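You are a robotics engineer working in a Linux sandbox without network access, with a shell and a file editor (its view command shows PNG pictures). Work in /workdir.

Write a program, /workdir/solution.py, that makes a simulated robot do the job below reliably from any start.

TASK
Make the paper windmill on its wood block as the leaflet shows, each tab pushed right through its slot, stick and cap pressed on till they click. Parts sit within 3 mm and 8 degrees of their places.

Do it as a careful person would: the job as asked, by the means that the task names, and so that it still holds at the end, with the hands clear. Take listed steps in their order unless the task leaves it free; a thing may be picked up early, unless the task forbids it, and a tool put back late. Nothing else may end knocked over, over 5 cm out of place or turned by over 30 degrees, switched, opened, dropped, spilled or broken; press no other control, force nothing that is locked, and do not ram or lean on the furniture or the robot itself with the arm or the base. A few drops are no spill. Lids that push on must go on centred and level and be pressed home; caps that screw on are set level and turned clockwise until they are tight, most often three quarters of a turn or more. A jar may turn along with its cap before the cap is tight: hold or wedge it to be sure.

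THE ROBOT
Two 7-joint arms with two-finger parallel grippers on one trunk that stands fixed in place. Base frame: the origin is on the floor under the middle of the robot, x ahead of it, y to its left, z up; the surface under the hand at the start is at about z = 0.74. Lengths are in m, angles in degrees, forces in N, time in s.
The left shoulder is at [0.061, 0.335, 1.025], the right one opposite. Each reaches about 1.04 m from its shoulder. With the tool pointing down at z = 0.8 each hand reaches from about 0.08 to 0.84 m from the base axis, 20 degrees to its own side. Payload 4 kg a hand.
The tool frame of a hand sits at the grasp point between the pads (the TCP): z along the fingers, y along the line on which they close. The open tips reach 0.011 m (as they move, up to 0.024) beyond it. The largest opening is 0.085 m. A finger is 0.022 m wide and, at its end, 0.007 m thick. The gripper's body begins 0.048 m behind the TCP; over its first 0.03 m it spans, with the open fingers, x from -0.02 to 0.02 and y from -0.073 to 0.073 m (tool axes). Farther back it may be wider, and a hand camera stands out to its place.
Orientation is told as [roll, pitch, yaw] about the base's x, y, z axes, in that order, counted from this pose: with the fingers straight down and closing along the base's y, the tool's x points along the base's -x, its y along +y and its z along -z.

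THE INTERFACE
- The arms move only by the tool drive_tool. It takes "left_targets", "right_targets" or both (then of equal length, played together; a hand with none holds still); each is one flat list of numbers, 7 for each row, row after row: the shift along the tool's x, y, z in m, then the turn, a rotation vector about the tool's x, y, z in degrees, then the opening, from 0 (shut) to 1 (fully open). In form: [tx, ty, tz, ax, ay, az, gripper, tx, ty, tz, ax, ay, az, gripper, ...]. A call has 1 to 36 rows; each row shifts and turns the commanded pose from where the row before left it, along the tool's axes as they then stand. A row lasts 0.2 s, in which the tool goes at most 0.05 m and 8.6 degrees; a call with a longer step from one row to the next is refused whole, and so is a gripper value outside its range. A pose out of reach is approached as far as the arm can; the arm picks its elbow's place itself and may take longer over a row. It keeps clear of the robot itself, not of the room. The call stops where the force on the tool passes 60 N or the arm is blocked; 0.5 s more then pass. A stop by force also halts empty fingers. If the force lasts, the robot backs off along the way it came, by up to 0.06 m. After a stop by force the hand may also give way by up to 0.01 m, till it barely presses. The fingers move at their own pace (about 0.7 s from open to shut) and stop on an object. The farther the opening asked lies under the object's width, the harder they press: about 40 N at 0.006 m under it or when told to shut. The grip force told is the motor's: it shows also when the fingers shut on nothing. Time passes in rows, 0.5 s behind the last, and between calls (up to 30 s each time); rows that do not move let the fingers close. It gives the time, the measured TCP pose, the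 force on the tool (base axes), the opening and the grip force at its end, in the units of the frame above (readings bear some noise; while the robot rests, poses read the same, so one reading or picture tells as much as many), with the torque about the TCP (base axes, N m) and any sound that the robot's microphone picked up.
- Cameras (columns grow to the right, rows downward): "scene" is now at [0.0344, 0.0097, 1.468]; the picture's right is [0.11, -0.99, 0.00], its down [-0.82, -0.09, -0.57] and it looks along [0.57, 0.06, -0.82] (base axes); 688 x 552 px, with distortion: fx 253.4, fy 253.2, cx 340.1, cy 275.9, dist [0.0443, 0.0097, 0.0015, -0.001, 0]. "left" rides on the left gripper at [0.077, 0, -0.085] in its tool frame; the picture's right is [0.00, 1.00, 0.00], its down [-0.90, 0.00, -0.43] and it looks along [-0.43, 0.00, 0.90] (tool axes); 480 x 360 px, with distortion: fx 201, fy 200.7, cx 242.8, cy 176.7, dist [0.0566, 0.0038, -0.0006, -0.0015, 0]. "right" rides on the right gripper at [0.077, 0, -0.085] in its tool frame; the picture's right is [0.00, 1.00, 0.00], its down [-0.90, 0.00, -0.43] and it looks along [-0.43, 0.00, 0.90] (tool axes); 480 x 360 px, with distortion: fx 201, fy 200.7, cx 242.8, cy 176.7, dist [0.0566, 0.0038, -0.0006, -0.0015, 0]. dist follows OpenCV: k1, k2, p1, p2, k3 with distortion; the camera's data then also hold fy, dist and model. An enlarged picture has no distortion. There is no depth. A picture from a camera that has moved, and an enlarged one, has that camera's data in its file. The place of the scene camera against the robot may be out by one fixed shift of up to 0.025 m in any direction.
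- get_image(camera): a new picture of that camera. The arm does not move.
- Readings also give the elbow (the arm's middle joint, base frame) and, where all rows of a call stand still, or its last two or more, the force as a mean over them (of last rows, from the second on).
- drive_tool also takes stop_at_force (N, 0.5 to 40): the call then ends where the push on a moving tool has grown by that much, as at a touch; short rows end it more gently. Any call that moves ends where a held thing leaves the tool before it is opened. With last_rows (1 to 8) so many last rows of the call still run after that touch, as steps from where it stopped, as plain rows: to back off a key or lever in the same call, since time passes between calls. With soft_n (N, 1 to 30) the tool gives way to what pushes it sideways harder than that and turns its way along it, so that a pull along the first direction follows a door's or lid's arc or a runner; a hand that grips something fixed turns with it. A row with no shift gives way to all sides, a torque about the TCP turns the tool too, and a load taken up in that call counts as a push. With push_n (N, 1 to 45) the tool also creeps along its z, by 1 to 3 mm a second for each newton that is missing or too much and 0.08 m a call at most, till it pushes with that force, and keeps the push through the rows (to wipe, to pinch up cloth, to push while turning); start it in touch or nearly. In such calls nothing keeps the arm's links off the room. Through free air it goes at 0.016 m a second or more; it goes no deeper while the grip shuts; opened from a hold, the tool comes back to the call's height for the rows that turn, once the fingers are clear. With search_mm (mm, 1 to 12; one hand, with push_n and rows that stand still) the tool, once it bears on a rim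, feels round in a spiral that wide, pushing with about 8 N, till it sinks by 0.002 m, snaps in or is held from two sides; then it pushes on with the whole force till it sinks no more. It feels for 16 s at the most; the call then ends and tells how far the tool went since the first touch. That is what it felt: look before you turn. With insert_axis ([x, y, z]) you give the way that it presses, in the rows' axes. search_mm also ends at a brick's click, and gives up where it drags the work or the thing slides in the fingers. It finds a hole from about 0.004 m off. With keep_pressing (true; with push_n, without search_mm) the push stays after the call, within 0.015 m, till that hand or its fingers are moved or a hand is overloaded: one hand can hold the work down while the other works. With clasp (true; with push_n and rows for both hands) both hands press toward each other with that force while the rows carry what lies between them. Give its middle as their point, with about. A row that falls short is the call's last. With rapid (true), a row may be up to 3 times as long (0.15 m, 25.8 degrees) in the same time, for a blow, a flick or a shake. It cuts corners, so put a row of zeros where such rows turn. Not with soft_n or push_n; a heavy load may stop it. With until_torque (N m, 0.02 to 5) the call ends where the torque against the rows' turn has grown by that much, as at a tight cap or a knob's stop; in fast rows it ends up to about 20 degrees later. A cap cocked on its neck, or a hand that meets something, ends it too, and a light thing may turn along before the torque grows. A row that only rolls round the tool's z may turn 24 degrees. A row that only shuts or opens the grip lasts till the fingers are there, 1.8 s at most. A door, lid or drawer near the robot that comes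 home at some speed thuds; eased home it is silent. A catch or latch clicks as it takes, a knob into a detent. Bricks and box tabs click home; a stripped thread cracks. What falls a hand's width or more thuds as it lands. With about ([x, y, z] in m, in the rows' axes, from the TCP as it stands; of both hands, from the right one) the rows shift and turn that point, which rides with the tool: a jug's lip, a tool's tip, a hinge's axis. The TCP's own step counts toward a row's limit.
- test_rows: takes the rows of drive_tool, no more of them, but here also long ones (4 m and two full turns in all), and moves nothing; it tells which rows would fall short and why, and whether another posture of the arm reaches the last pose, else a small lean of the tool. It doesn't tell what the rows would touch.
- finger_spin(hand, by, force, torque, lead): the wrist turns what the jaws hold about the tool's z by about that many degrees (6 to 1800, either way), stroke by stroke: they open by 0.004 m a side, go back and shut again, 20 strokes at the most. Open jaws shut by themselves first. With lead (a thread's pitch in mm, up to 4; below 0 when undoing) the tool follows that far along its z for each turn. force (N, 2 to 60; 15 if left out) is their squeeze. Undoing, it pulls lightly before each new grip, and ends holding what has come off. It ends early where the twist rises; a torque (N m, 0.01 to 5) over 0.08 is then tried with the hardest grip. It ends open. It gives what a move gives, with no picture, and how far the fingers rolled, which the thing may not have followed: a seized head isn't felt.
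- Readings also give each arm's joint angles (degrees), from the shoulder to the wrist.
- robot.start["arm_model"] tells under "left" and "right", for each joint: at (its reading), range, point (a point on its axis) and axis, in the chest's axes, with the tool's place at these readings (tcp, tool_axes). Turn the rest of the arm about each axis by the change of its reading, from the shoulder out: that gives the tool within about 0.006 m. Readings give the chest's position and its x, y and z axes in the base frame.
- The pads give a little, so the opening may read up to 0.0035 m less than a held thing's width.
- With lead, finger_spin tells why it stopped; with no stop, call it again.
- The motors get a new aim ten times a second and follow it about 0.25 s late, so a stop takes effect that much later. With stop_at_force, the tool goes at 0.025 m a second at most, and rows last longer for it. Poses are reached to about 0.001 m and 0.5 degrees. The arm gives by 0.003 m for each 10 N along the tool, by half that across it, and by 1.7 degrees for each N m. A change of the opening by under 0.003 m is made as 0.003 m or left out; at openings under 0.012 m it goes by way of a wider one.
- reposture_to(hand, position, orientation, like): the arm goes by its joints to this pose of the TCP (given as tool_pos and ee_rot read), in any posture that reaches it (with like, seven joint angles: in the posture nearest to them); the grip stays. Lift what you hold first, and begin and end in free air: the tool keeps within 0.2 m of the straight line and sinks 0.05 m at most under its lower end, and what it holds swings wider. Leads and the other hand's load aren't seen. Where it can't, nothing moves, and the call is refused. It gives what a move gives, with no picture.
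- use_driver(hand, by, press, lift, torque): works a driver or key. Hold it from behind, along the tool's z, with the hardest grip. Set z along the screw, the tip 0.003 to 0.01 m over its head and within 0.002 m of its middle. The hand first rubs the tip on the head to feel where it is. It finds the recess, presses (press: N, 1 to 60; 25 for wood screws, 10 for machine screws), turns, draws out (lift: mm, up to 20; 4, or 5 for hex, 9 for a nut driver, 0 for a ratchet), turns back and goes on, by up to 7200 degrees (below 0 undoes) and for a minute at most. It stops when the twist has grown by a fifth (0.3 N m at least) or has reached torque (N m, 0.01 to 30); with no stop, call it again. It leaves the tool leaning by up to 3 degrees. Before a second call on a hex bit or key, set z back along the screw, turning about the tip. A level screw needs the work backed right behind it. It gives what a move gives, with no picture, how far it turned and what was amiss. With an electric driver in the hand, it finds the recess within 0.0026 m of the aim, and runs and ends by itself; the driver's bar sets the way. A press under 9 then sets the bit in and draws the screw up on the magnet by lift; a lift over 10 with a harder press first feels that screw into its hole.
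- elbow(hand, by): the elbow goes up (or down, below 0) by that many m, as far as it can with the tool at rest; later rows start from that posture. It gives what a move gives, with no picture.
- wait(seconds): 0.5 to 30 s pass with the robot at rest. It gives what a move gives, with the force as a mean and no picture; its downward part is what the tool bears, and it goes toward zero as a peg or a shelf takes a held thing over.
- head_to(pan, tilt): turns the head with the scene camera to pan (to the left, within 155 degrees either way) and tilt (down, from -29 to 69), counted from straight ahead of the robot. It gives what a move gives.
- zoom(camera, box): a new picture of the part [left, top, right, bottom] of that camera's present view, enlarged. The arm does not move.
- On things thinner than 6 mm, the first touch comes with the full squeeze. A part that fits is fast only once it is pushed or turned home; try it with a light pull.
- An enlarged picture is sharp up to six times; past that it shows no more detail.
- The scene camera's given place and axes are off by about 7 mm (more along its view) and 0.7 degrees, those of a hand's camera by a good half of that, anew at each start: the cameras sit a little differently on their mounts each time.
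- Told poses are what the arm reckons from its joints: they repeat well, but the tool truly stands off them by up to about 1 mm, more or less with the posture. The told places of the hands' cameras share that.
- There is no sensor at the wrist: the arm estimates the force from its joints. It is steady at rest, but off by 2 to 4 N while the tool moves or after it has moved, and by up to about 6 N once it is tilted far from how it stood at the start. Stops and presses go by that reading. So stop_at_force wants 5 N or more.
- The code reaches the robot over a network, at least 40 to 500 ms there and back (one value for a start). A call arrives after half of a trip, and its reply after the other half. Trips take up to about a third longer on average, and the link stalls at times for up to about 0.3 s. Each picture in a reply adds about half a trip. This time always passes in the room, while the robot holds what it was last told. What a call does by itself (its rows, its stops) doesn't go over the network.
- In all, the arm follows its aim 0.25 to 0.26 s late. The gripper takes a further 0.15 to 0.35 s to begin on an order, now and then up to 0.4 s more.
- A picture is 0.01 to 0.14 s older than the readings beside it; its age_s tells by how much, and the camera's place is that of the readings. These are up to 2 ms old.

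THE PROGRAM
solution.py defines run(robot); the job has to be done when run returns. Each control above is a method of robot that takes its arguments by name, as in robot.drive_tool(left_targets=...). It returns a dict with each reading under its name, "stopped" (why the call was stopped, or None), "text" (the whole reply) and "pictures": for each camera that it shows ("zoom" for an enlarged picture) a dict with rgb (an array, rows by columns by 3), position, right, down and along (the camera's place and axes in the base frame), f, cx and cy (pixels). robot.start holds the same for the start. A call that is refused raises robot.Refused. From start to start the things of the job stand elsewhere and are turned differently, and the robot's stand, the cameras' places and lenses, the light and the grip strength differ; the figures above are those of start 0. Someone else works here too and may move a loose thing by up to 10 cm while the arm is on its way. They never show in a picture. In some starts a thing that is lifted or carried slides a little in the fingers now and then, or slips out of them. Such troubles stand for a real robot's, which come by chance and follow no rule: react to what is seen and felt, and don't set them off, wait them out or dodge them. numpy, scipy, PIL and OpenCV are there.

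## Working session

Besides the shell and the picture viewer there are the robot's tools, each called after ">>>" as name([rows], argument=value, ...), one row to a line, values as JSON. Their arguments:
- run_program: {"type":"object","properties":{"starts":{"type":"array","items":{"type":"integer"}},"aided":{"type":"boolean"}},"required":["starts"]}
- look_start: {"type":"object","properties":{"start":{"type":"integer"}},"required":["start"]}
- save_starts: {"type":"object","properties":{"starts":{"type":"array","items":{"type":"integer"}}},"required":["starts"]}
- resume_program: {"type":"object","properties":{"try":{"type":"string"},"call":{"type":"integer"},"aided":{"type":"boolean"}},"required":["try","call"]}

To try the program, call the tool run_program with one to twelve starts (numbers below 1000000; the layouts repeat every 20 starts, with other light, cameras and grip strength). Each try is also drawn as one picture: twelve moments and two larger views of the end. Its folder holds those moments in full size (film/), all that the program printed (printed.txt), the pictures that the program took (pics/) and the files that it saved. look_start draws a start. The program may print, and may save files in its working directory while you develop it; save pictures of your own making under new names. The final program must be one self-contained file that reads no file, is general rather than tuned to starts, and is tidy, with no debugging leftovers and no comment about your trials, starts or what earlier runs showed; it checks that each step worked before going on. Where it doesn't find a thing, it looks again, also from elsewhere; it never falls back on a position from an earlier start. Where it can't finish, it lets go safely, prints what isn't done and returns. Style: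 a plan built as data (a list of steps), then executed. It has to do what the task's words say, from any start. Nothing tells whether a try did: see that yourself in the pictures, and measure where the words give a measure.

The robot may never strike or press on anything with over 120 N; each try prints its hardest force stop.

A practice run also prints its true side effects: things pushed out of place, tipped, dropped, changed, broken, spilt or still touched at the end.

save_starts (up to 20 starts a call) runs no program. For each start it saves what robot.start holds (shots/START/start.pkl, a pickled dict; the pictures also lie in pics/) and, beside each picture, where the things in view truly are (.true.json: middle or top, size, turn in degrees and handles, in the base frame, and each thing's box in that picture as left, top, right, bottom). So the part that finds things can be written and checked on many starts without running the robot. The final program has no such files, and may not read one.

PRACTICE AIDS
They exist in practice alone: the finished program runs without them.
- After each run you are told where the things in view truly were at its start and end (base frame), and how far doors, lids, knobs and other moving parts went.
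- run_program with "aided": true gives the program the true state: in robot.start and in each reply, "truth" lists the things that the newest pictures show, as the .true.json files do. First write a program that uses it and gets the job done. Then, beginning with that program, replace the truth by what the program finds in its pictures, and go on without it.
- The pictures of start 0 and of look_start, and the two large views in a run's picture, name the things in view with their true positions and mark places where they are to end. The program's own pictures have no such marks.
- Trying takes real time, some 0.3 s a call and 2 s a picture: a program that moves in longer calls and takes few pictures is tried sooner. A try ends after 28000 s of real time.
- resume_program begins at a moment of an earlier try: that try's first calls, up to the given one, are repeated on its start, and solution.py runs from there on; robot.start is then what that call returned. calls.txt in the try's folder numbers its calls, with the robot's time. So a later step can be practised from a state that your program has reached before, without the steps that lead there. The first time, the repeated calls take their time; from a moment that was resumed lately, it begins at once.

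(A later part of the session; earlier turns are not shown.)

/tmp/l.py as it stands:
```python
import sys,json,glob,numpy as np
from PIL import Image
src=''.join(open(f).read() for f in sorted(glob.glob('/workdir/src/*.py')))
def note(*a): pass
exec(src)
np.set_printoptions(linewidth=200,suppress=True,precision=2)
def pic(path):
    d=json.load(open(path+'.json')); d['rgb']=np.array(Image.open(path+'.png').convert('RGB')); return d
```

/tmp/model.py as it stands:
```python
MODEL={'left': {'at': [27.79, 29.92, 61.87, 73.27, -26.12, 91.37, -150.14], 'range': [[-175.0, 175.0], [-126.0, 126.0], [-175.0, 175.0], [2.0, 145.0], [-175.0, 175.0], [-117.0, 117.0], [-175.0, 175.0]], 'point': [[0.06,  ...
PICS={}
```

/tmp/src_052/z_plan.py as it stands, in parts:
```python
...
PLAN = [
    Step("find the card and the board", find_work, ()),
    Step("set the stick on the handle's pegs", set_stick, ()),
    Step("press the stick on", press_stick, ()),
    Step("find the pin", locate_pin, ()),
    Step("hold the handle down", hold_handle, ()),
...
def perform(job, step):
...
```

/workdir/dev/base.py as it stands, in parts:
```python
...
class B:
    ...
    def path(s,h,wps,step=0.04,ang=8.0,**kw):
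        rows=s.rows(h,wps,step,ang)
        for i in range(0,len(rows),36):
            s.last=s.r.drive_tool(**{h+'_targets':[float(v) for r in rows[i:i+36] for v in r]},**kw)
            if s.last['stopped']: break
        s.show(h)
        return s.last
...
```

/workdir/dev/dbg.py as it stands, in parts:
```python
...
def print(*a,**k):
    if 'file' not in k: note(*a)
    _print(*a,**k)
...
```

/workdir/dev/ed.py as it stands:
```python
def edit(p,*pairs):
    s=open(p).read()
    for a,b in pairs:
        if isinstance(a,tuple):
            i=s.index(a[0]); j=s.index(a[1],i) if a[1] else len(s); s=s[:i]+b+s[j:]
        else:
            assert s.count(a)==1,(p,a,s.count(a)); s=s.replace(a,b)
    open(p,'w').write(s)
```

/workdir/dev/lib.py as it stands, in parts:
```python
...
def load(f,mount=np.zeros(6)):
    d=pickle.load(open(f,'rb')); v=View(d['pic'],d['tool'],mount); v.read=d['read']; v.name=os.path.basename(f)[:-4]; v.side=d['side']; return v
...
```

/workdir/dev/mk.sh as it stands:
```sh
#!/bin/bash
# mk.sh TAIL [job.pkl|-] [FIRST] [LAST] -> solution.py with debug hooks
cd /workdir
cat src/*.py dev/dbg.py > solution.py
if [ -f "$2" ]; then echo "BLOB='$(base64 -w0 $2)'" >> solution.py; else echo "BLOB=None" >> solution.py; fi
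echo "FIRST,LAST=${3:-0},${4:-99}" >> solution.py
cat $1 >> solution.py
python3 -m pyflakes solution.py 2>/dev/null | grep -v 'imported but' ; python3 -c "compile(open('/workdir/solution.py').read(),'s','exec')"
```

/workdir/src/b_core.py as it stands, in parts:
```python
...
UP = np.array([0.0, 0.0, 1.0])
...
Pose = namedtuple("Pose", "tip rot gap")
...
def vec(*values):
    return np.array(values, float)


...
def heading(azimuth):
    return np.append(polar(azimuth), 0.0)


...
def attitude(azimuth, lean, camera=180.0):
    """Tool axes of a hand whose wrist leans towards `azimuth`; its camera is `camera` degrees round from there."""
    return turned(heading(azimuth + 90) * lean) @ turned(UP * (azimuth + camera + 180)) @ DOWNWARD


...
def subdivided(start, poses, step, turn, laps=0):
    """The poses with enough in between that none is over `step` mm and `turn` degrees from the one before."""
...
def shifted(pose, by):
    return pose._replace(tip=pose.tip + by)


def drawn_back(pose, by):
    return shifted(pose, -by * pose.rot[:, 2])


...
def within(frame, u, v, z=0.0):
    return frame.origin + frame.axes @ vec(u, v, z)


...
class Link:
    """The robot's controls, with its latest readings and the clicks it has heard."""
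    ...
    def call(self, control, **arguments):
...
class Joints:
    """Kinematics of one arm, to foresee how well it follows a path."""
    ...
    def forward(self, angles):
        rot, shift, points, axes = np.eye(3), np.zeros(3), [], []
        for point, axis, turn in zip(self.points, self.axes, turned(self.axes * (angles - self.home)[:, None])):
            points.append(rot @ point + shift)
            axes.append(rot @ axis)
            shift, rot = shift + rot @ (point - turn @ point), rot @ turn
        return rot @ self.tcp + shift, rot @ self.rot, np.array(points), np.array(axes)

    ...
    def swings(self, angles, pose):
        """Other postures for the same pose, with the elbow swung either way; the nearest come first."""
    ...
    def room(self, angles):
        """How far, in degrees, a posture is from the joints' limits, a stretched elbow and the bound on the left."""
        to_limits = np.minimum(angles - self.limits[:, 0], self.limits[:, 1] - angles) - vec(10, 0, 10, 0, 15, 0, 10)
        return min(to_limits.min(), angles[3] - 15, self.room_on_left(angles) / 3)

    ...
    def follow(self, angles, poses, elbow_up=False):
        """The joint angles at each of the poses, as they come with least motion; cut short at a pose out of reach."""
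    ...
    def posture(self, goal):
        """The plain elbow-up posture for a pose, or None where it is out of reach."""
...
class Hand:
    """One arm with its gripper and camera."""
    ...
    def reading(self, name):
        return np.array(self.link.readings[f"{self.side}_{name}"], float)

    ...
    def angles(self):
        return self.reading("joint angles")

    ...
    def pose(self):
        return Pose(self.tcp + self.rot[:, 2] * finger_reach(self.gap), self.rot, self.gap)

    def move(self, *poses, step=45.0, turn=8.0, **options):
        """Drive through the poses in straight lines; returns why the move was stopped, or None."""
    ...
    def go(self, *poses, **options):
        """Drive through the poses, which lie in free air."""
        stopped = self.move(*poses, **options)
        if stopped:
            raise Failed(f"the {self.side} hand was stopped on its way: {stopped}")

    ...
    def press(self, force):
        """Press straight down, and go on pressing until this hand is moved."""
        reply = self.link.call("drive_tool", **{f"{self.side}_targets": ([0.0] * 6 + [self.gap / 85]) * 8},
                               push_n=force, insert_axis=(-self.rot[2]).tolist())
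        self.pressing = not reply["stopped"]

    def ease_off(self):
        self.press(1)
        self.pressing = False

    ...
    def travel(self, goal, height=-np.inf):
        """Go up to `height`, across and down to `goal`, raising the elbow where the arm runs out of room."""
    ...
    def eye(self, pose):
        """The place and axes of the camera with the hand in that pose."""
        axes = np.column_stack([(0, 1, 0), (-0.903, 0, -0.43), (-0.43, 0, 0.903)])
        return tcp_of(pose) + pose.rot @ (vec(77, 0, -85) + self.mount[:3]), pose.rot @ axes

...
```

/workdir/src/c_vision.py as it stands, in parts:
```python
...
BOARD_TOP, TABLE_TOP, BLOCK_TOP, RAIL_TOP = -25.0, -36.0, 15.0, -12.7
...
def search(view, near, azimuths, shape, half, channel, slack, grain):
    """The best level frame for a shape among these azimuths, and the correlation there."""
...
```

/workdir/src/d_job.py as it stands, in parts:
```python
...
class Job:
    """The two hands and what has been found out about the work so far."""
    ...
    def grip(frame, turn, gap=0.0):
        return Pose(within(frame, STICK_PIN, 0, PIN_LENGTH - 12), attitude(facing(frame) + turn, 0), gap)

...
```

```bash
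cd /workdir && cat > /tmp/k.py <<'E'
exec(open('/tmp/l.py').read())
import pickle,re,os
rows=[]
for d in sorted(glob.glob('runs/04[0136]_*')+glob.glob('runs/053_*')):
    js=glob.glob(d+'/job_s*.pkl')
    if not js or not os.path.exists(d+'/log.txt'): continue
    st=pickle.load(open(js[0],'rb'))['_start']; J=Joints(st,'left')
    q=None; cur=None
    for l in open(d+'/log.txt'):
        w=l.split()
        if w[3]=='l':
            F=np.array(eval(re.search(r'F (\[.*?\])',l)[1])); q=np.array(re.search(r'J \[(.*?)\]',l)[1].split(),float)
            cur=None
            if F[2]>16 and w[1] in('s11','s12','s13','s14','s15','s16','s17','s10','s9'):
                tcp,rot,pts,ax=J.forward(q); tip=tcp+rot[:,2]*24
                lev=np.cross(ax,tip-pts)@rot[:,2]
                cur=[d[5:],w[1],np.linalg.norm(lev),q.astype(int),lev.round().astype(int)[:4],0,round(np.degrees(np.arccos(-rot[2,2])))]; rows.append(cur)
        elif cur and '(left hand): the force on the tool passed' in l: cur[5]+=1
c=np.array([r[2] for r in rows]); s=np.array([r[5] for r in rows])
print(len(rows),'holds; lever percentiles',np.percentile(c,[0,10,25,50,75,90,100]))
for r in rows:
    if r[5]: print(r)
for lo,hi in zip(range(200,700,25),range(225,725,25)):
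    m=(c>=lo)&(c<hi)
    if m.any(): print(lo,m.sum(),(s[m]>0).sum())
for r in rows:
    if r[0].startswith('053'): print(r)
E
python3 /tmp/k.py
```

```text
311 holds; lever percentiles [303.6  375.84 397.83 432.01 461.16 491.25 582.7 ]
['040_start49', 's12', np.float64(418.80649900191423), array([ 39,  47, -12,  96, -86,   8, -70]), array([131, 397, -31,   3]), 1, 41]
['040_start49', 's12', np.float64(413.15799815388146), array([ 34,  49, -20,  95, -69,   3, -84]), array([132, 391,  -3,   6]), 1, 40]
['040_start60', 's13', np.float64(386.76496825175377), array([  8,  47, -31, 105, -70,   6, -65]), array([194, 334, -18,  12]), 1, 41]
['040_start60', 's14', np.float64(381.0834763947236), array([  7,  48, -32, 106, -77,   5, -58]), array([193, 328, -13,   6]), 1, 40]
['043_start55', 's14', np.float64(398.92840287623494), array([  59,   44,   13,  103, -110,   21,  -59]), array([ 98, 374, -91, -38]), 1, 41]
['043_start59', 's11', np.float64(420.51825719531905), array([  57,   45,   22,  104, -103,   32,  -62]), array([ 144,  365, -147,  -37]), 1, 41]
['043_start82', 's12', np.float64(404.1250067637642), array([  47,   42,   15,  110, -106,   31,  -51]), array([ 155,  345, -135,  -44]), 1, 41]
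['043_start90', 's14', np.float64(395.01564133870505), array([  61,   45,   16,  104, -112,   24,  -58]), array([ 103,  364, -104,  -48]), 1, 41]
300 3 0
325 1 0
350 27 0
375 61 4
400 47 4
425 85 0
450 33 0
475 37 0
500 3 0
525 5 0
550 6 0
575 3 0
['053_start102', 's12', np.float64(402.0753205218232), array([  50,   42,   20,  111, -107,   34,  -51]), array([ 152,  338, -146,  -51]), 0, 41]
['053_start102', 's12', np.float64(402.0753205218232), array([  50,   42,   20,  111, -107,   34,  -51]), array([ 152,  338, -146,  -51]), 0, 41]
['053_start102', 's13', np.float64(404.0741735728456), array([  47,   42,   15,  110, -106,   31,  -50]), array([ 155,  345, -135,  -44]), 0, 41]
['053_start102', 's14', np.float64(399.7438747580184), array([  43,   42,   10,  110, -107,   28,  -48]), array([ 153,  346, -122,  -43]), 0, 41]
['053_start102', 's15', np.float64(397.95392255179945), array([  41,   41,    6,  110, -107,   26,  -47]), array([ 156,  346, -113,  -40]), 0, 41]
['053_start103', 's12', np.float64(446.9134621776558), array([ 44,  45,  17, 102, -96,  34, -59]), array([ 187,  372, -161,  -18]), 0, 41]
['053_start103', 's13', np.float64(443.3323618068736), array([ 42,  45,  14, 102, -96,  32, -59]), array([ 186,  372, -151,  -17]), 0, 41]
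['053_start103', 's14', np.float64(443.1643995480922), array([ 40,  45,  11, 102, -94,  30, -59]), array([ 185,  377, -143,  -11]), 0, 40]
['053_start103', 's15', np.float64(441.5352263925939), array([ 38,  45,   8, 102, -94,  29, -59]), array([ 191,  373, -138,  -10]), 0, 41]
['053_start106', 's12', np.float64(468.21538361381295), array([ 51,  50,  14,  89, -87,  27, -78]), array([ 164,  418, -131,    8]), 0, 41]
['053_start106', 's13', np.float64(462.79713592990123), array([ 49,  50,  12,  89, -87,  25, -77]), array([ 158,  418, -121,    7]), 0, 41]
['053_start106', 's14', np.float64(465.88590979028413), array([ 48,  50,  10,  89, -84,  24, -79]), array([ 159,  422, -115,   14]), 0, 40]
['053_start106', 's15', np.float64(465.0711972826118), array([ 47,  50,   8,  89, -83,  23, -80]), array([ 161,  422, -110,   15]), 0, 40]
['053_start108', 's12', np.float64(441.665649673534), array([ 39,  44,   9, 102, -94,  29, -59]), array([ 187,  376, -138,  -10]), 0, 41]
['053_start108', 's13', np.float64(439.1996982335864), array([ 37,  44,   6, 102, -93,  27, -59]), array([ 185,  377, -128,   -7]), 0, 41]
['053_start108', 's14', np.float64(435.0301985200018), array([ 35,  44,   4, 102, -93,  25, -58]), array([ 179,  378, -118,   -6]), 0, 41]
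['053_start108', 's15', np.float64(432.007461114159), array([ 33,  44,   0, 102, -92,  23, -58]), array([ 182,  376, -109,   -4]), 0, 41]
['053_start113', 's12', np.float64(473.4007163085192), array([ 26,  48,  -5,  92, -74,  23, -73]), array([ 219,  404, -106,   34]), 0, 42]
['053_start113', 's13', np.float64(477.5574378206735), array([ 27,  48,  -5,  91, -72,  23, -75]), array([ 219,  409, -105,   38]), 0, 42]
['053_start113', 's14', np.float64(472.4843672338093), array([ 26,  48,  -6,  92, -72,  22, -74]), array([ 215,  407, -100,   37]), 0, 41]
['053_start113', 's15', np.float64(473.74700229088023), array([ 26,  48,  -6,  92, -71,  22, -75]), array([214, 409, -99,  39]), 0, 41]
```

```bash
cd /workdir && cat > /tmp/k2.py <<'E'
exec(open('/tmp/k.py').read().split("c=np.array([r[2]")[0])
KP=np.array([2000,2000,2000,2000,500,500,500.])
def gain(J,q,vertical=False):
    tcp,rot,pts,ax=J.forward(q); tip=tcp+rot[:,2]*22-11*rot[:,0]*0
    Jv=np.cross(ax,tip-pts).T/1000; C=Jv@np.diag(1/KP)@Jv.T*1000+np.eye(3)*0.01
    V=rot@np.diag([.15,.15,.3])@rot.T
    if vertical: return V[2,2]/C[2,2]
    return np.abs(np.linalg.eigvals(V@np.linalg.inv(C))).max()
st=pickle.load(open('runs/053_start103/job_s11.pkl','rb'))['_start']; J=Joints(st,'left')
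g=np.array([gain(J,r[3].astype(float)) for r in rows]); s=np.array([r[5] for r in rows])
print(np.percentile(g,[0,10,25,50,75,90,100]), g[s>0])
print('052:',[gain(J,vec(*q)) for q in ([40,45,12,102,-94,31,-59],[48,50,10,89,-84,24,-79],[27,48,-5,91,-72,23,-75])])
for x,y in ((400,300),(500,100),(600,0),(300,400)):
    q=J.posture(Pose(vec(x,y,800),attitude(0,0,90),0.)); print('upright',x,y,q.round(),gain(J,q),gain(J,q,True))
for x,y in ((425,-125),(525,-125),(575,-175),(425,-225),(525,-75)):
  for lean in (40,30,20):
    rot=attitude(110,lean,0); pose=Pose(vec(x,y,806),rot,9.); q=J.follow(vec(44,45,17,102,-96,34,-59),subdivided(Pose(J.forward(vec(44,45,17,102,-96,34,-59))[0],J.forward(vec(44,45,17,102,-96,34,-59))[1],85.),[pose],20,4))[-1]
    sw=J.swings(q,pose); sw=sw[1::2][::-1]+[q]+sw[0::2]
    print(x,y,lean,' '.join('%d/%d:%.1f%s'%(a[2],a[5],gain(J,a),'!' if J.room(a)<5 else '') for a in sw[::3]))
E
python3 /tmp/k2.py
```

```text
[2.96 4.29 4.54 4.87 5.15 5.28 6.02] [5.37 5.28 5.27 5.44 5.26 4.84 4.91 5.24]
052: [np.float64(4.559371268906677), np.float64(4.725443506853178), np.float64(4.320687280141372)]
upright 400 300 [ 19.  26.  18. 124. -15.  32. -79.] 5.056316520801751 3.8389470592580337
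upright 500 100 [  42.   41.   24.   95.  -20.   49. -100.] 2.631643339282869 1.9645659535339492
upright 600 0 [  42.   56.   24.   60.  -22.   68. -109.] 1.675052428591312 1.2312836820927215
upright 300 400 [ -6.  18.  13. 140. -10.  23. -62.] 8.11653267360595 6.323919464144006
425 -125 40 102/106:4.9 89/91:4.8 75/76:4.9 59/60:5.0 41/46:5.1 23/35:5.2 5/25:5.3 -9/18:5.4 -19/14:5.4 -26/12:5.4! -31/11:5.4!
425 -125 30 -22/6:4.4! -19/6:4.3 -16/6:4.3 -10/8:4.5 -2/12:4.7 13/21:4.7 32/32:4.6 50/45:4.5 68/61:4.3 83/77:4.1 97/94:3.9
425 -125 20 -33/27:3.6! -22/24:3.4! -11/23:3.2 0/25:3.2 12/28:3.3 27/34:3.4 44/43:3.5 61/55:3.5 77/70:3.3 92/86:3.2 106/103:3.1
525 -125 40 105/107:3.9 91/95:3.9 76/80:3.9 60/65:4.0 42/50:4.2 23/37:4.4 4/25:4.8 -15/13:5.1 -27/4:5.2 -31/2:5.0 -32/2:4.7
525 -125 30 -34/19:3.7! -25/17:3.5 -17/18:3.5 -8/20:3.5 3/24:3.6 18/32:3.6 36/42:3.5 54/55:3.4 71/70:3.3 87/85:3.2 102/100:3.1
525 -125 20 -41/39:2.8! -28/35:2.7! -15/34:2.6 -1/35:2.6 13/38:2.6 29/44:2.7 45/53:2.7 63/64:2.7 79/78:2.6 95/92:2.5 111/106:2.5
575 -175 40 -33/10:4.0 -28/10:3.9 -23/11:4.0 -15/14:4.2 -3/21:4.3 12/30:4.2 31/42:3.9 50/55:3.7 67/69:3.6 84/83:3.5 99/95:3.5
575 -175 30 -40/30:3.2! -28/27:3.1 -17/26:3.0 -6/28:3.0 7/32:3.0 23/39:3.0 40/49:3.0 58/60:2.9 75/74:2.8 92/87:2.8 107/99:2.7
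575 -175 20 -48/51:2.3! -32/46:2.3! -17/44:2.3 -2/44:2.2 13/47:2.2 30/52:2.3 47/60:2.3 65/70:2.2 82/81:2.2 99/93:2.1 116/103:2.1
425 -225 40 102/95:4.3 88/81:4.4 73/66:4.6 56/51:4.8 38/37:5.0 19/25:5.2 2/15:5.3 -8/9:5.2 -14/6:4.9 -18/5:4.7! -21/5:4.7!
425 -225 30 -24/15:3.8! -17/13:3.6! -10/13:3.6 -2/15:3.7 7/18:3.8 20/25:4.0 37/35:4.0 55/48:3.9 72/62:3.7 87/78:3.4 102/93:3.3
425 -225 20 -38/38:2.8! -24/34:2.7! -10/32:2.7! 2/33:2.6 16/36:2.7 31/41:2.8 48/50:2.8 65/61:2.8 81/75:2.7 97/89:2.6 113/103:2.5
525 -75 40 104/113:4.1! 91/100:4.0 77/85:3.9 61/69:4.0 43/54:4.2 24/41:4.4 5/29:4.7 -14/16:5.1 -31/5:5.5 -36/1:5.3 -37/1:5.0
525 -75 30 -34/16:4.0 -27/15:3.8 -19/16:3.7 -10/18:3.7 1/24:3.8 18/32:3.8 36/43:3.7 54/56:3.6 71/71:3.4 86/87:3.3 101/103:3.3
525 -75 20 -40/35:3.1! -27/32:3.0 -15/31:2.8 -2/32:2.8 12/36:2.8 28/42:2.9 45/51:2.9 62/63:2.9 78/77:2.8 94/93:2.7 109/107:2.7
```

```bash
cd /workdir && cat > dev/x12.py <<'E'
def run(robot):
    job=Job(robot); perform(job,PLAN[0]); L=job.left; link=job.link
    spot=within(job.board,0,-240,BLOCK_TOP)
    def sample(n):
        out=[]
        for i in range(n):
            r=link.call('drive_tool',right_targets=[0.]*7); out.append('%.0f'%(-L.reading('wrist_force')@L.rot[:,2]))
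            if r['stopped']: break
        return ' '.join(out)
    for lean in (30,35,40,45,50):
        rot=attitude(110,lean,0); p=Pose(spot-11*rot[:,0],rot,9.)
        L.travel(drawn_back(p,70),job.clear_height); L.go(drawn_back(p,3),drawn_back(p,3),step=20); L.press(22)
        a=sample(5)
        link.call('drive_tool',left_targets=[0,0,.001,0,0,0,9/85,0,0,-.001,0,0,0,9/85])
        print(lean,L.angles.round(),L.reading('wrist_force'),a,'|',sample(10))
        L.ease_off(); L.go(drawn_back(L.pose,40),step=10)
E
dev/mk.sh dev/x12.py -
```

```text
(no output)
```

>>> run_program(starts=[103,104], aided=true)

```text
start 103: the program ran to its end; ended at 151 s after 118 calls; force stops 0; side effects: none; picture: runs/058_start103/film.png
truly, at the start (base frame, m): hub bead middle [0.641, 0.412, 0.757], turned 18.0 degrees; hub bead middle [0.532, 0.241, 0.757], turned -145.0 degrees; windmill card middle [0.525, 0.115, 0.776], turned -45.0 degrees; pinned stick middle [0.527, 0.28, 0.781], turned 0.0 degrees; pin cap middle [0.644, 0.316, 0.76], turned 110.0 degrees; windmill card fourth tip middle [0.471, 0.029, 0.776], turned to -0.0 degrees (shut 149.0, open 0.0); windmill card fourth vane middle [0.511, 0.043, 0.776], turned to -0.0 degrees (shut 80.0, open 0.0); windmill card third vane middle [0.453, 0.129, 0.776], turned to -0.0 degrees (shut 80.0, open 0.0); windmill card second tip middle [0.579, 0.201, 0.776], turned to -0.0 degrees (shut 149.0, open 0.0); paper windmill board middle [0.525, -0.005, 0.765], turned -90.0 degrees; windmill card second vane middle [0.539, 0.187, 0.776], turned to -0.0 degrees (shut 80.0, open 0.0); windmill card third tip middle [0.439, 0.169, 0.776], turned to -0.0 degrees (shut 149.0, open 0.0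); windmill card first tip middle [0.611, 0.061, 0.776], turned to -0.0 degrees (shut 149.0, open 0.0); windmill card first vane middle [0.597, 0.101, 0.776], turned to -0.0 degrees (shut 80.0, open 0.0); bamboo handle middle [0.525, -0.298, 0.791], turned -90.0 degrees
truly, at the end (base frame, m): hub bead middle [0.641, 0.412, 0.757], turned 18.0 degrees; hub bead middle [0.532, 0.241, 0.757], turned -145.0 degrees; windmill card middle [0.525, 0.115, 0.776], turned -45.0 degrees; pinned stick middle [0.527, 0.28, 0.781], turned 0.0 degrees; pin cap middle [0.644, 0.316, 0.76], turned 110.0 degrees; paper windmill board middle [0.525, -0.005, 0.765], turned -90.0 degrees; windmill card fourth tip middle [0.471, 0.028, 0.776], turned to -0.0 degrees (shut 149.0, open 0.0); windmill card fourth vane middle [0.511, 0.043, 0.776], turned to -0.0 degrees (shut 80.0, open 0.0); windmill card first tip middle [0.612, 0.061, 0.776], turned to -0.0 degrees (shut 149.0, open 0.0); windmill card first vane middle [0.597, 0.101, 0.776], turned to -0.0 degrees (shut 80.0, open 0.0); bamboo handle middle [0.525, -0.298, 0.791], turned -90.0 degrees; windmill card third vane middle [0.453, 0.129, 0.776], turned to -0.0 degrees (shut 80.0, open 0.0); windmill card third tip middle [0.439, 0.169, 0.776], turned to -0.0 degrees (shut 149.0, open 0.0); windmill card second vane middle [0.539, 0.187, 0.776], turned to -0.0 degrees (shut 80.0, open 0.0); windmill card second tip middle [0.579, 0.201, 0.776], turned to -0.0 degrees (shut 149.0, open 0.0); paper windmill leaflet middle [0.885, -0.107, 0.873], turned -78.0 degrees
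truly, parts that move: windmill card fourth tip turns from 149 (shut) to 0 (open) degrees: -0 at the start, -0 to -0 on the way, -0 at the end; windmill card fourth vane turns from 80 (shut) to 0 (open) degrees: -0 at the start, -0 to -0 on the way, -0 at the end; windmill card third vane turns from 80 (shut) to 0 (open) degrees: -0 at the start, -0 to -0 on the way, -0 at the end; windmill card second tip turns from 149 (shut) to 0 (open) degrees: -0 at the start, -0 to -0 on the way, -0 at the end; windmill card second vane turns from 80 (shut) to 0 (open) degrees: -0 at the start, -0 to -0 on the way, -0 at the end; windmill card third tip turns from 149 (shut) to 0 (open) degrees: -0 at the start, -0 to -0 on the way, -0 at the end; windmill card first tip turns from 149 (shut) to 0 (open) degrees: -0 at the start, -0 to -0 on the way, -0 at the end; windmill card first vane turns from 80 (shut) to 0 (open) degrees: -0 at the start, -0 to -0 on the way, -0 at the end
30 [ 44.  46.  13.  93. -63.  29. -93.] [-6.6  6.3 22.2] 23 23 23 23 23 | 23 23 23 23 23 23 23 23 23 23
35 [ 35.  46.  -0.  97. -72.  20. -79.] [-6.5  6.1 22. ] 22 22 22 22 22 | 22 22 22 22 22 22 22 22 22 22
40 [ 23.  48. -15. 102. -95.  14. -49.] [-4.8  6.3 23.3] 21 21 21 21 21 | 22 22 22 22 23 22 22 22 22 22
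45 [  29.   48.   -3.  106. -114.   28.  -33.] [-6.5  6.8 22. ] 22 22 22 22 22 | 22 21 21 21 22 21 21 21 21 21
50 [  30.   49.    1.  109. -122.   37.  -24.] [-5.7  6.8 21.7] 20 20 20 20 20 | 20 20 20 20 20 20 20 20 20 20

start 104: the program ran to its end; ended at 169 s after 119 calls; force stops 0; side effects: none; picture: runs/058_start104/film.png
truly, at the start (base frame, m): hub bead middle [0.46, 0.38, 0.757], turned -51.0 degrees; hub bead middle [0.402, 0.241, 0.757], turned 129.0 degrees; windmill card middle [0.425, 0.115, 0.776], turned -45.0 degrees; pinned stick middle [0.427, 0.28, 0.781], turned 0.0 degrees; pin cap middle [0.491, 0.447, 0.749], turned -54.0 degrees; windmill card fourth tip middle [0.371, 0.029, 0.776], turned to -0.0 degrees (shut 149.0, open 0.0); windmill card fourth vane middle [0.411, 0.043, 0.776], turned to -0.0 degrees (shut 80.0, open 0.0); windmill card third vane middle [0.353, 0.129, 0.776], turned to -0.0 degrees (shut 80.0, open 0.0); paper windmill board middle [0.425, -0.005, 0.765], turned -90.0 degrees; windmill card first tip middle [0.511, 0.061, 0.776], turned to -0.0 degrees (shut 149.0, open 0.0); windmill card first vane middle [0.497, 0.101, 0.776], turned to -0.0 degrees (shut 80.0, open 0.0); windmill card third tip middle [0.339, 0.169, 0.776], turned to -0.0 degrees (shut 149.0, open 0.0); windmill card second vane middle [0.439, 0.187, 0.776], turned to -0.0 degrees (shut 80.0, open 0.0); windmill card second tip middle [0.479, 0.201, 0.776], turned to -0.0 degrees (shut 149.0, open 0.0)
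truly, at the end (base frame, m): hub bead middle [0.46, 0.38, 0.757], turned -51.0 degrees; hub bead middle [0.402, 0.241, 0.757], turned 129.0 degrees; windmill card middle [0.425, 0.115, 0.776], turned -45.0 degrees; pinned stick middle [0.427, 0.28, 0.781], turned 0.0 degrees; pin cap middle [0.491, 0.447, 0.749], turned -54.0 degrees; paper windmill board middle [0.425, -0.005, 0.765], turned -90.0 degrees; windmill card fourth tip middle [0.371, 0.028, 0.776], turned to -0.0 degrees (shut 149.0, open 0.0); windmill card fourth vane middle [0.411, 0.043, 0.776], turned to -0.0 degrees (shut 80.0, open 0.0); windmill card first tip middle [0.511, 0.061, 0.776], turned to -0.0 degrees (shut 149.0, open 0.0); windmill card first vane middle [0.497, 0.101, 0.776], turned to -0.0 degrees (shut 80.0, open 0.0); bamboo handle middle [0.425, -0.298, 0.791], turned -90.0 degrees; windmill card third vane middle [0.353, 0.129, 0.776], turned to -0.0 degrees (shut 80.0, open 0.0); windmill card third tip middle [0.339, 0.169, 0.776], turned to -0.0 degrees (shut 149.0, open 0.0); windmill card second vane middle [0.439, 0.187, 0.776], turned to -0.0 degrees (shut 80.0, open 0.0); windmill card second tip middle [0.479, 0.201, 0.776], turned to -0.0 degrees (shut 149.0, open 0.0); paper windmill leaflet middle [0.748, -0.047, 0.873], turned -88.0 degrees
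truly, parts that move: windmill card fourth tip turns from 149 (shut) to 0 (open) degrees: -0 at the start, -0 to -0 on the way, -0 at the end; windmill card fourth vane turns from 80 (shut) to 0 (open) degrees: -0 at the start, -0 to -0 on the way, -0 at the end; windmill card third vane turns from 80 (shut) to 0 (open) degrees: -0 at the start, -0 to -0 on the way, -0 at the end; windmill card first tip turns from 149 (shut) to 0 (open) degrees: -0 at the start, -0 to -0 on the way, -0 at the end; windmill card first vane turns from 80 (shut) to 0 (open) degrees: -0 at the start, -0 to -0 on the way, -0 at the end; windmill card third tip turns from 149 (shut) to 0 (open) degrees: -0 at the start, -0 to -0 on the way, -0 at the end; windmill card second vane turns from 80 (shut) to 0 (open) degrees: -0 at the start, -0 to -0 on the way, -0 at the end; windmill card second tip turns from 149 (shut) to 0 (open) degrees: -0 at the start, -0 to -0 on the way, -0 at the end
30 [ 39.  40.  -7. 109. -66.  10. -90.] [-3.8  3.9 21. ] 21 21 21 21 21 | 21 21 21 21 21 21 21 21 21 21
35 [ 14.  49. -44. 113. -66. -14. -77.] [-1.4  5.  23.7] 21 21 20 21 21 | 22 22 22 22 22 22 22 22 22 22
40 [  44.   41.    4.  118. -127.   26.  -28.] [-5.1  6.3 23. ] 22 21 21 22 22 | 22 22 22 22 22 22 22 22 22 22
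45 [  40.   43.    1.  122. -139.   34.  -14.] [-3.7  6.1 22.2] 20 20 20 19 20 | 20 20 20 20 20 20 20 20 20 20
50 [  39.   46.    1.  125. -142.   44.   -8.] [-4.4  5.5 23.9] 18 18 18 18 18 | 20 20 20 20 20 20 20 20 20 20
```

```bash
cd /workdir && cat > dev/x11.py <<'E'
def run(robot):
    robot.start['arm_model']=MODEL; robot.start['pictures']=PICS
    link=Link(robot); R=Hand(link,'right'); L=Hand(link,'left'); R.gap=0; L.gap=9
    u=heading(R.reading('ee_rot')[2]+90); p0=R.pose; l0=L.tcp; A=np.column_stack([u,np.cross(UP,u),UP])
    def rep(k):
        print(k,link.readings['t'],'R',(R.pose.tip-p0.tip)@A,R.reading('wrist_force')@A,'L',(L.tcp-l0)@A,L.reading('wrist_force')@A,L.reading('torque')@A,L.width,L.reading('joint angles')-q0)
    q0=L.reading('joint angles'); inner=link.call
    def call(control,**a):
        if MODE=='B' and 'right_targets' in a: a['left_targets']=([0.]*6+[9/85])*(len(a['right_targets'])//7)
        return inner(control,**a)
    link.call=call
    def sample(n):
        for i in range(n):
            link.call('drive_tool',right_targets=[0.]*7); rep('   ')
    def to(k): return R.move(shifted(p0,-k*u-UP*0.35*k),step=2)
    if MODE=='C': L.grip(13); rep('opened')
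    for k in (6,10,11,12,13,16,19):
        to(k); rep(k)
        if k in(11,13): sample(2)
        if L.reading('wrist_force')[2]<8: break
E
(cat /tmp/model.py dev/x11.py; echo "MODE='B'") > /tmp/x11.py; dev/mk.sh /tmp/x11.py -
```

```text
(no output)
```

>>> resume_program(try="052_start103", call=170)

```text
start 103: the program ran to its end; ended at 338 s after 5 calls; force stops 1, the hardest at 60 N; side effects: pw wheel is still touched; pw wheel wall b is still touched; picture: runs/059_start103/film.png
truly, at the start (base frame, m): hub bead middle [0.641, 0.412, 0.757], turned 18.0 degrees; hub bead middle [0.532, 0.241, 0.757], turned -145.0 degrees; windmill card middle [0.525, 0.115, 0.776], turned -45.0 degrees; pinned stick middle [0.527, 0.28, 0.781], turned 0.0 degrees; pin cap middle [0.644, 0.316, 0.76], turned 110.0 degrees; windmill card fourth tip middle [0.471, 0.029, 0.776], turned to -0.0 degrees (shut 149.0, open 0.0); windmill card fourth vane middle [0.511, 0.043, 0.776], turned to -0.0 degrees (shut 80.0, open 0.0); windmill card third vane middle [0.453, 0.129, 0.776], turned to -0.0 degrees (shut 80.0, open 0.0); windmill card second tip middle [0.579, 0.201, 0.776], turned to -0.0 degrees (shut 149.0, open 0.0); paper windmill board middle [0.525, -0.005, 0.765], turned -90.0 degrees; windmill card second vane middle [0.539, 0.187, 0.776], turned to -0.0 degrees (shut 80.0, open 0.0); windmill card third tip middle [0.439, 0.169, 0.776], turned to -0.0 degrees (shut 149.0, open 0.0); windmill card first tip middle [0.611, 0.061, 0.776], turned to -0.0 degrees (shut 149.0, open 0.0); windmill card first vane middle [0.597, 0.101, 0.776], turned to -0.0 degrees (shut 80.0, open 0.0); bamboo handle middle [0.525, -0.298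, 0.791], turned -90.0 degrees
truly, at the end (base frame, m): hub bead middle [0.526, -0.125, 0.799], turned -107.0 degrees; hub bead middle [0.532, 0.241, 0.757], turned -145.0 degrees; windmill card middle [0.526, -0.125, 0.806], turned -157.0 degrees; pinned stick middle [0.526, -0.187, 0.809], turned -90.0 degrees; pin cap middle [0.644, 0.316, 0.76], turned 110.0 degrees; windmill card second tip middle [0.563, -0.154, 0.824], turned to 152.6 degrees (shut 149.0, open 0.0); windmill card second vane middle [0.582, -0.154, 0.82], turned to 74.2 degrees (shut 80.0, open 0.0); windmill card first tip middle [0.502, -0.16, 0.826], turned to 146.7 degrees (shut 149.0, open 0.0); windmill card third vane middle [0.566, -0.064, 0.806], turned to -0.1 degrees (shut 80.0, open 0.0); windmill card first vane middle [0.499, -0.181, 0.822], turned to 83.2 degrees (shut 80.0, open 0.0); windmill card fourth vane middle [0.465, -0.085, 0.809], turned to -0.2 degrees (shut 80.0, open 0.0); windmill card fourth tip middle [0.466, -0.042, 0.809], turned to -0.6 degrees (shut 149.0, open 0.0); windmill card third tip middle [0.609, -0.066, 0.805], turned to -0.0 degrees (shut 149.0, open 0.0); paper windmill board middle [0.525, -0.005, 0.765], turned -90.0 degrees; bamboo handle middle [0.525, -0.298, 0.791], turned -90.0 degrees; paper windmill leaflet middle [0.885, -0.107, 0.873], turned -78.0 degrees
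truly, parts that move: windmill card fourth tip turns from 149 (shut) to 0 (open) degrees: -0 at the start, -0.6 to -0 on the way, -0.6 at the end; windmill card fourth vane turns from 80 (shut) to 0 (open) degrees: -0 at the start, -0.2 to -0 on the way, -0.2 at the end; windmill card third vane turns from 80 (shut) to 0 (open) degrees: -0 at the start, -0.1 to -0 on the way, -0.1 at the end; windmill card second tip turns from 149 (shut) to 0 (open) degrees: -0 at the start, -0 to 153.8 on the way, 152.6 at the end; windmill card second vane turns from 80 (shut) to 0 (open) degrees: -0 at the start, -0 to 74.2 on the way, 74.2 at the end; windmill card third tip turns from 149 (shut) to 0 (open) degrees: -0 at the start, -0 to -0 on the way, -0 at the end; windmill card first tip turns from 149 (shut) to 0 (open) degrees: -0 at the start, -0 to 146.7 on the way, 146.7 at the end; windmill card first vane turns from 80 (shut) to 0 (open) degrees: -0 at the start, -0 to 83.2 on the way, 83.2 at the end
6 334.3 R [-6.27  0.6  -1.97] [ 0.66  0.81 -0.3 ] L [0. 0. 0.] [-1.33 -1.4  20.9 ] [ 0.39 -0.23  0.2 ] 8.9 [0. 0. 0. 0. 0. 0. 0.]
10 335.6 R [-8.89  0.17 -2.  ] [3.33 0.48 1.9 ] L [-0.09  0.04 -0.1 ] [-1.7  -1.25 21.1 ] [ 0.35 -0.22  0.23] 8.9 [ 0.   0.   0.   0.   0.   0.  -0.1]
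11 336.6 R [-9.26  0.35 -3.2 ] [2.61 2.17 3.7 ] L [-0.22 -0.02  0.3 ] [ 2.53 -1.47 14.8 ] [ 0.35 -0.05  0.16] 8.9 [ 0.   0.   0.   0.  -0.1  0.   0. ]
    337.5 R [-10.5    0.31  -3.17] [3.72 0.64 3.1 ] L [-0.48 -0.13  0.1 ] [-1.41  0.79 19.  ] [ 0.37 -0.49  0.11] 8.9 [ 0.   0.   0.   0.  -0.1  0.   0. ]
   call 5 stopped in row 1 (left hand): the force on the tool passed its limit at 60 N (the readings
    338.2 R [-10.41   0.18  -3.27] [1.9  0.41 2.  ] L [-0.98 -0.03  1.4 ] [-0.3 -0.2 -0.1] [ 0.39 -0.29  0.05] 8.9 [-0.2 -0.2 -0.2  0.2 -0.1  0.   0.1]
```

```bash
cd /workdir && sed -i "s/UP\*0.35\*k/UP*SLOPE*k/; s/,L.width,L.reading('joint angles')-q0)/,tilt())/" dev/x11.py && python3 - <<'E'
import sys; sys.path.insert(0,'dev')
from ed import edit
edit('dev/x11.py',("    def rep(k):","""    def tilt():
        d={t['name'][14:]:t for t in link.call('get_image',camera='right').get('truth',[])}
        return d.get('second vane',{}).get('now'),d.get('',{}).get('tilt')
    def rep(k):"""))
E
(cat /tmp/model.py dev/x11.py; echo "MODE='A';SLOPE=0.1") > /tmp/x11.py; dev/mk.sh /tmp/x11.py -
```

```text
(no output)
```

>>> resume_program(try="052_start103", call=170, aided=true)

```text
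start 103: the program ran to its end; ended at 347 s after 22 calls; force stops 0; side effects: pw wheel is still touched; pw wheel wall b is still touched; picture: runs/060_start103/film.png
truly, at the start (base frame, m): hub bead middle [0.641, 0.412, 0.757], turned 18.0 degrees; hub bead middle [0.532, 0.241, 0.757], turned -145.0 degrees; windmill card middle [0.525, 0.115, 0.776], turned -45.0 degrees; pinned stick middle [0.527, 0.28, 0.781], turned 0.0 degrees; pin cap middle [0.644, 0.316, 0.76], turned 110.0 degrees; windmill card fourth tip middle [0.471, 0.029, 0.776], turned to -0.0 degrees (shut 149.0, open 0.0); windmill card fourth vane middle [0.511, 0.043, 0.776], turned to -0.0 degrees (shut 80.0, open 0.0); windmill card third vane middle [0.453, 0.129, 0.776], turned to -0.0 degrees (shut 80.0, open 0.0); windmill card second tip middle [0.579, 0.201, 0.776], turned to -0.0 degrees (shut 149.0, open 0.0); paper windmill board middle [0.525, -0.005, 0.765], turned -90.0 degrees; windmill card second vane middle [0.539, 0.187, 0.776], turned to -0.0 degrees (shut 80.0, open 0.0); windmill card third tip middle [0.439, 0.169, 0.776], turned to -0.0 degrees (shut 149.0, open 0.0); windmill card first tip middle [0.611, 0.061, 0.776], turned to -0.0 degrees (shut 149.0, open 0.0); windmill card first vane middle [0.597, 0.101, 0.776], turned to -0.0 degrees (shut 80.0, open 0.0); bamboo handle middle [0.525, -0.298, 0.791], turned -90.0 degrees
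truly, at the end (base frame, m): hub bead middle [0.532, 0.241, 0.757], turned -145.0 degrees; windmill card middle [0.526, -0.126, 0.805], turned -157.0 degrees; pinned stick middle [0.526, -0.187, 0.809], turned -90.0 degrees; pin cap middle [0.644, 0.316, 0.76], turned 110.0 degrees; windmill card second tip middle [0.563, -0.154, 0.826], turned to 152.5 degrees (shut 149.0, open 0.0); windmill card second vane middle [0.582, -0.154, 0.821], turned to 74.5 degrees (shut 80.0, open 0.0); windmill card first tip middle [0.502, -0.16, 0.827], turned to 146.7 degrees (shut 149.0, open 0.0); windmill card first vane middle [0.499, -0.181, 0.823], turned to 83.1 degrees (shut 80.0, open 0.0); windmill card third vane middle [0.566, -0.065, 0.803], turned to -0.1 degrees (shut 80.0, open 0.0); windmill card fourth vane middle [0.465, -0.085, 0.804], turned to -0.2 degrees (shut 80.0, open 0.0); windmill card fourth tip middle [0.467, -0.043, 0.803], turned to -0.6 degrees (shut 149.0, open 0.0); windmill card third tip middle [0.609, -0.066, 0.803], turned to -0.0 degrees (shut 149.0, open 0.0); paper windmill board middle [0.525, -0.005, 0.765], turned -90.0 degrees; bamboo handle middle [0.525, -0.299, 0.791], turned -90.0 degrees; paper windmill leaflet middle [0.885, -0.107, 0.873], turned -78.0 degrees
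truly, parts that move: windmill card fourth tip turns from 149 (shut) to 0 (open) degrees: -0 at the start, -0.6 to -0 on the way, -0.6 at the end; windmill card fourth vane turns from 80 (shut) to 0 (open) degrees: -0 at the start, -0.2 to -0 on the way, -0.2 at the end; windmill card third vane turns from 80 (shut) to 0 (open) degrees: -0 at the start, -0.1 to -0 on the way, -0.1 at the end; windmill card second tip turns from 149 (shut) to 0 (open) degrees: -0 at the start, -0 to 153.8 on the way, 152.5 at the end; windmill card second vane turns from 80 (shut) to 0 (open) degrees: -0 at the start, -0 to 74.5 on the way, 74.5 at the end; windmill card third tip turns from 149 (shut) to 0 (open) degrees: -0 at the start, -0 to -0 on the way, -0 at the end; windmill card first tip turns from 149 (shut) to 0 (open) degrees: -0 at the start, -0 to 146.7 on the way, 146.7 at the end; windmill card first vane turns from 80 (shut) to 0 (open) degrees: -0 at the start, -0 to 83.2 on the way, 83.1 at the end
6 334.1 R [-6.28  0.79 -0.47] [1.69 0.17 0.  ] L [0. 0. 0.] [-1.48 -1.23 20.8 ] [ 0.37 -0.26  0.19] (70.4, 0)
10 335.4 R [-9.17 -0.16 -0.77] [ 0.65 -0.26  0.6 ] L [0. 0. 0.] [-1.48 -1.23 20.9 ] [ 0.36 -0.25  0.19] (70.4, 0)
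11 336.5 R [-10.16  -0.25  -0.8 ] [3.15 1.09 2.4 ] L [-0.22 -0.02 -0.1 ] [-2.35 -0.99 21.3 ] [ 0.39 -0.29  0.19] (70.5, 1)
    337.7 R [-11.51  -0.1   -0.97] [1.9  0.41 1.  ] L [ 0.09 -0.04  0.  ] [-1.95  0.25 21.  ] [ 0.19 -0.27  0.02] (71.1, 1)
    338.8 R [-11.28  -0.05  -1.07] [1.67 0.4  0.8 ] L [0.22 0.02 0.  ] [-1.91  0.35 21.6 ] [ 0.22 -0.33  0.03] (71.1, 1)
12 339.9 R [-12.35   0.28  -0.89] [2.44 0.41 0.6 ] L [0.13 0.05 0.  ] [-1.65  0.46 20.8 ] [ 0.18 -0.29  0.03] (71.1, 1)
13 341.0 R [-12.62  -0.15  -1.27] [1.58 0.43 2.9 ] L [ 0.19 -0.08  0.  ] [-1.97  0.48 21.6 ] [ 0.2  -0.32  0.02] (71.1, 1)
    342.1 R [-12.68  -0.09  -1.1 ] [1.3  0.55 3.  ] L [ 0.19 -0.08  0.  ] [-1.78  0.4  21.4 ] [ 0.2  -0.3   0.01] (71.1, 1)
    343.2 R [-12.71  -0.09  -1.17] [1.3  0.55 3.  ] L [ 0.19 -0.08  0.  ] [-1.74  0.49 21.5 ] [ 0.19 -0.27  0.  ] (71.1, 1)
16 344.5 R [-16.16  -0.4   -2.2 ] [ 2.14  0.21 -0.5 ] L [-0.04 -0.09  0.  ] [-2.04  0.29 21.2 ] [ 0.2  -0.26  0.  ] (71.1, 1)
19 346.6 R [-18.92  -0.02  -1.6 ] [3.4  0.66 0.3 ] L [-0.04 -0.09 -0.1 ] [-3.47 -0.31 21.7 ] [ 0.35 -0.44  0.  ] (74.5, 1)
```

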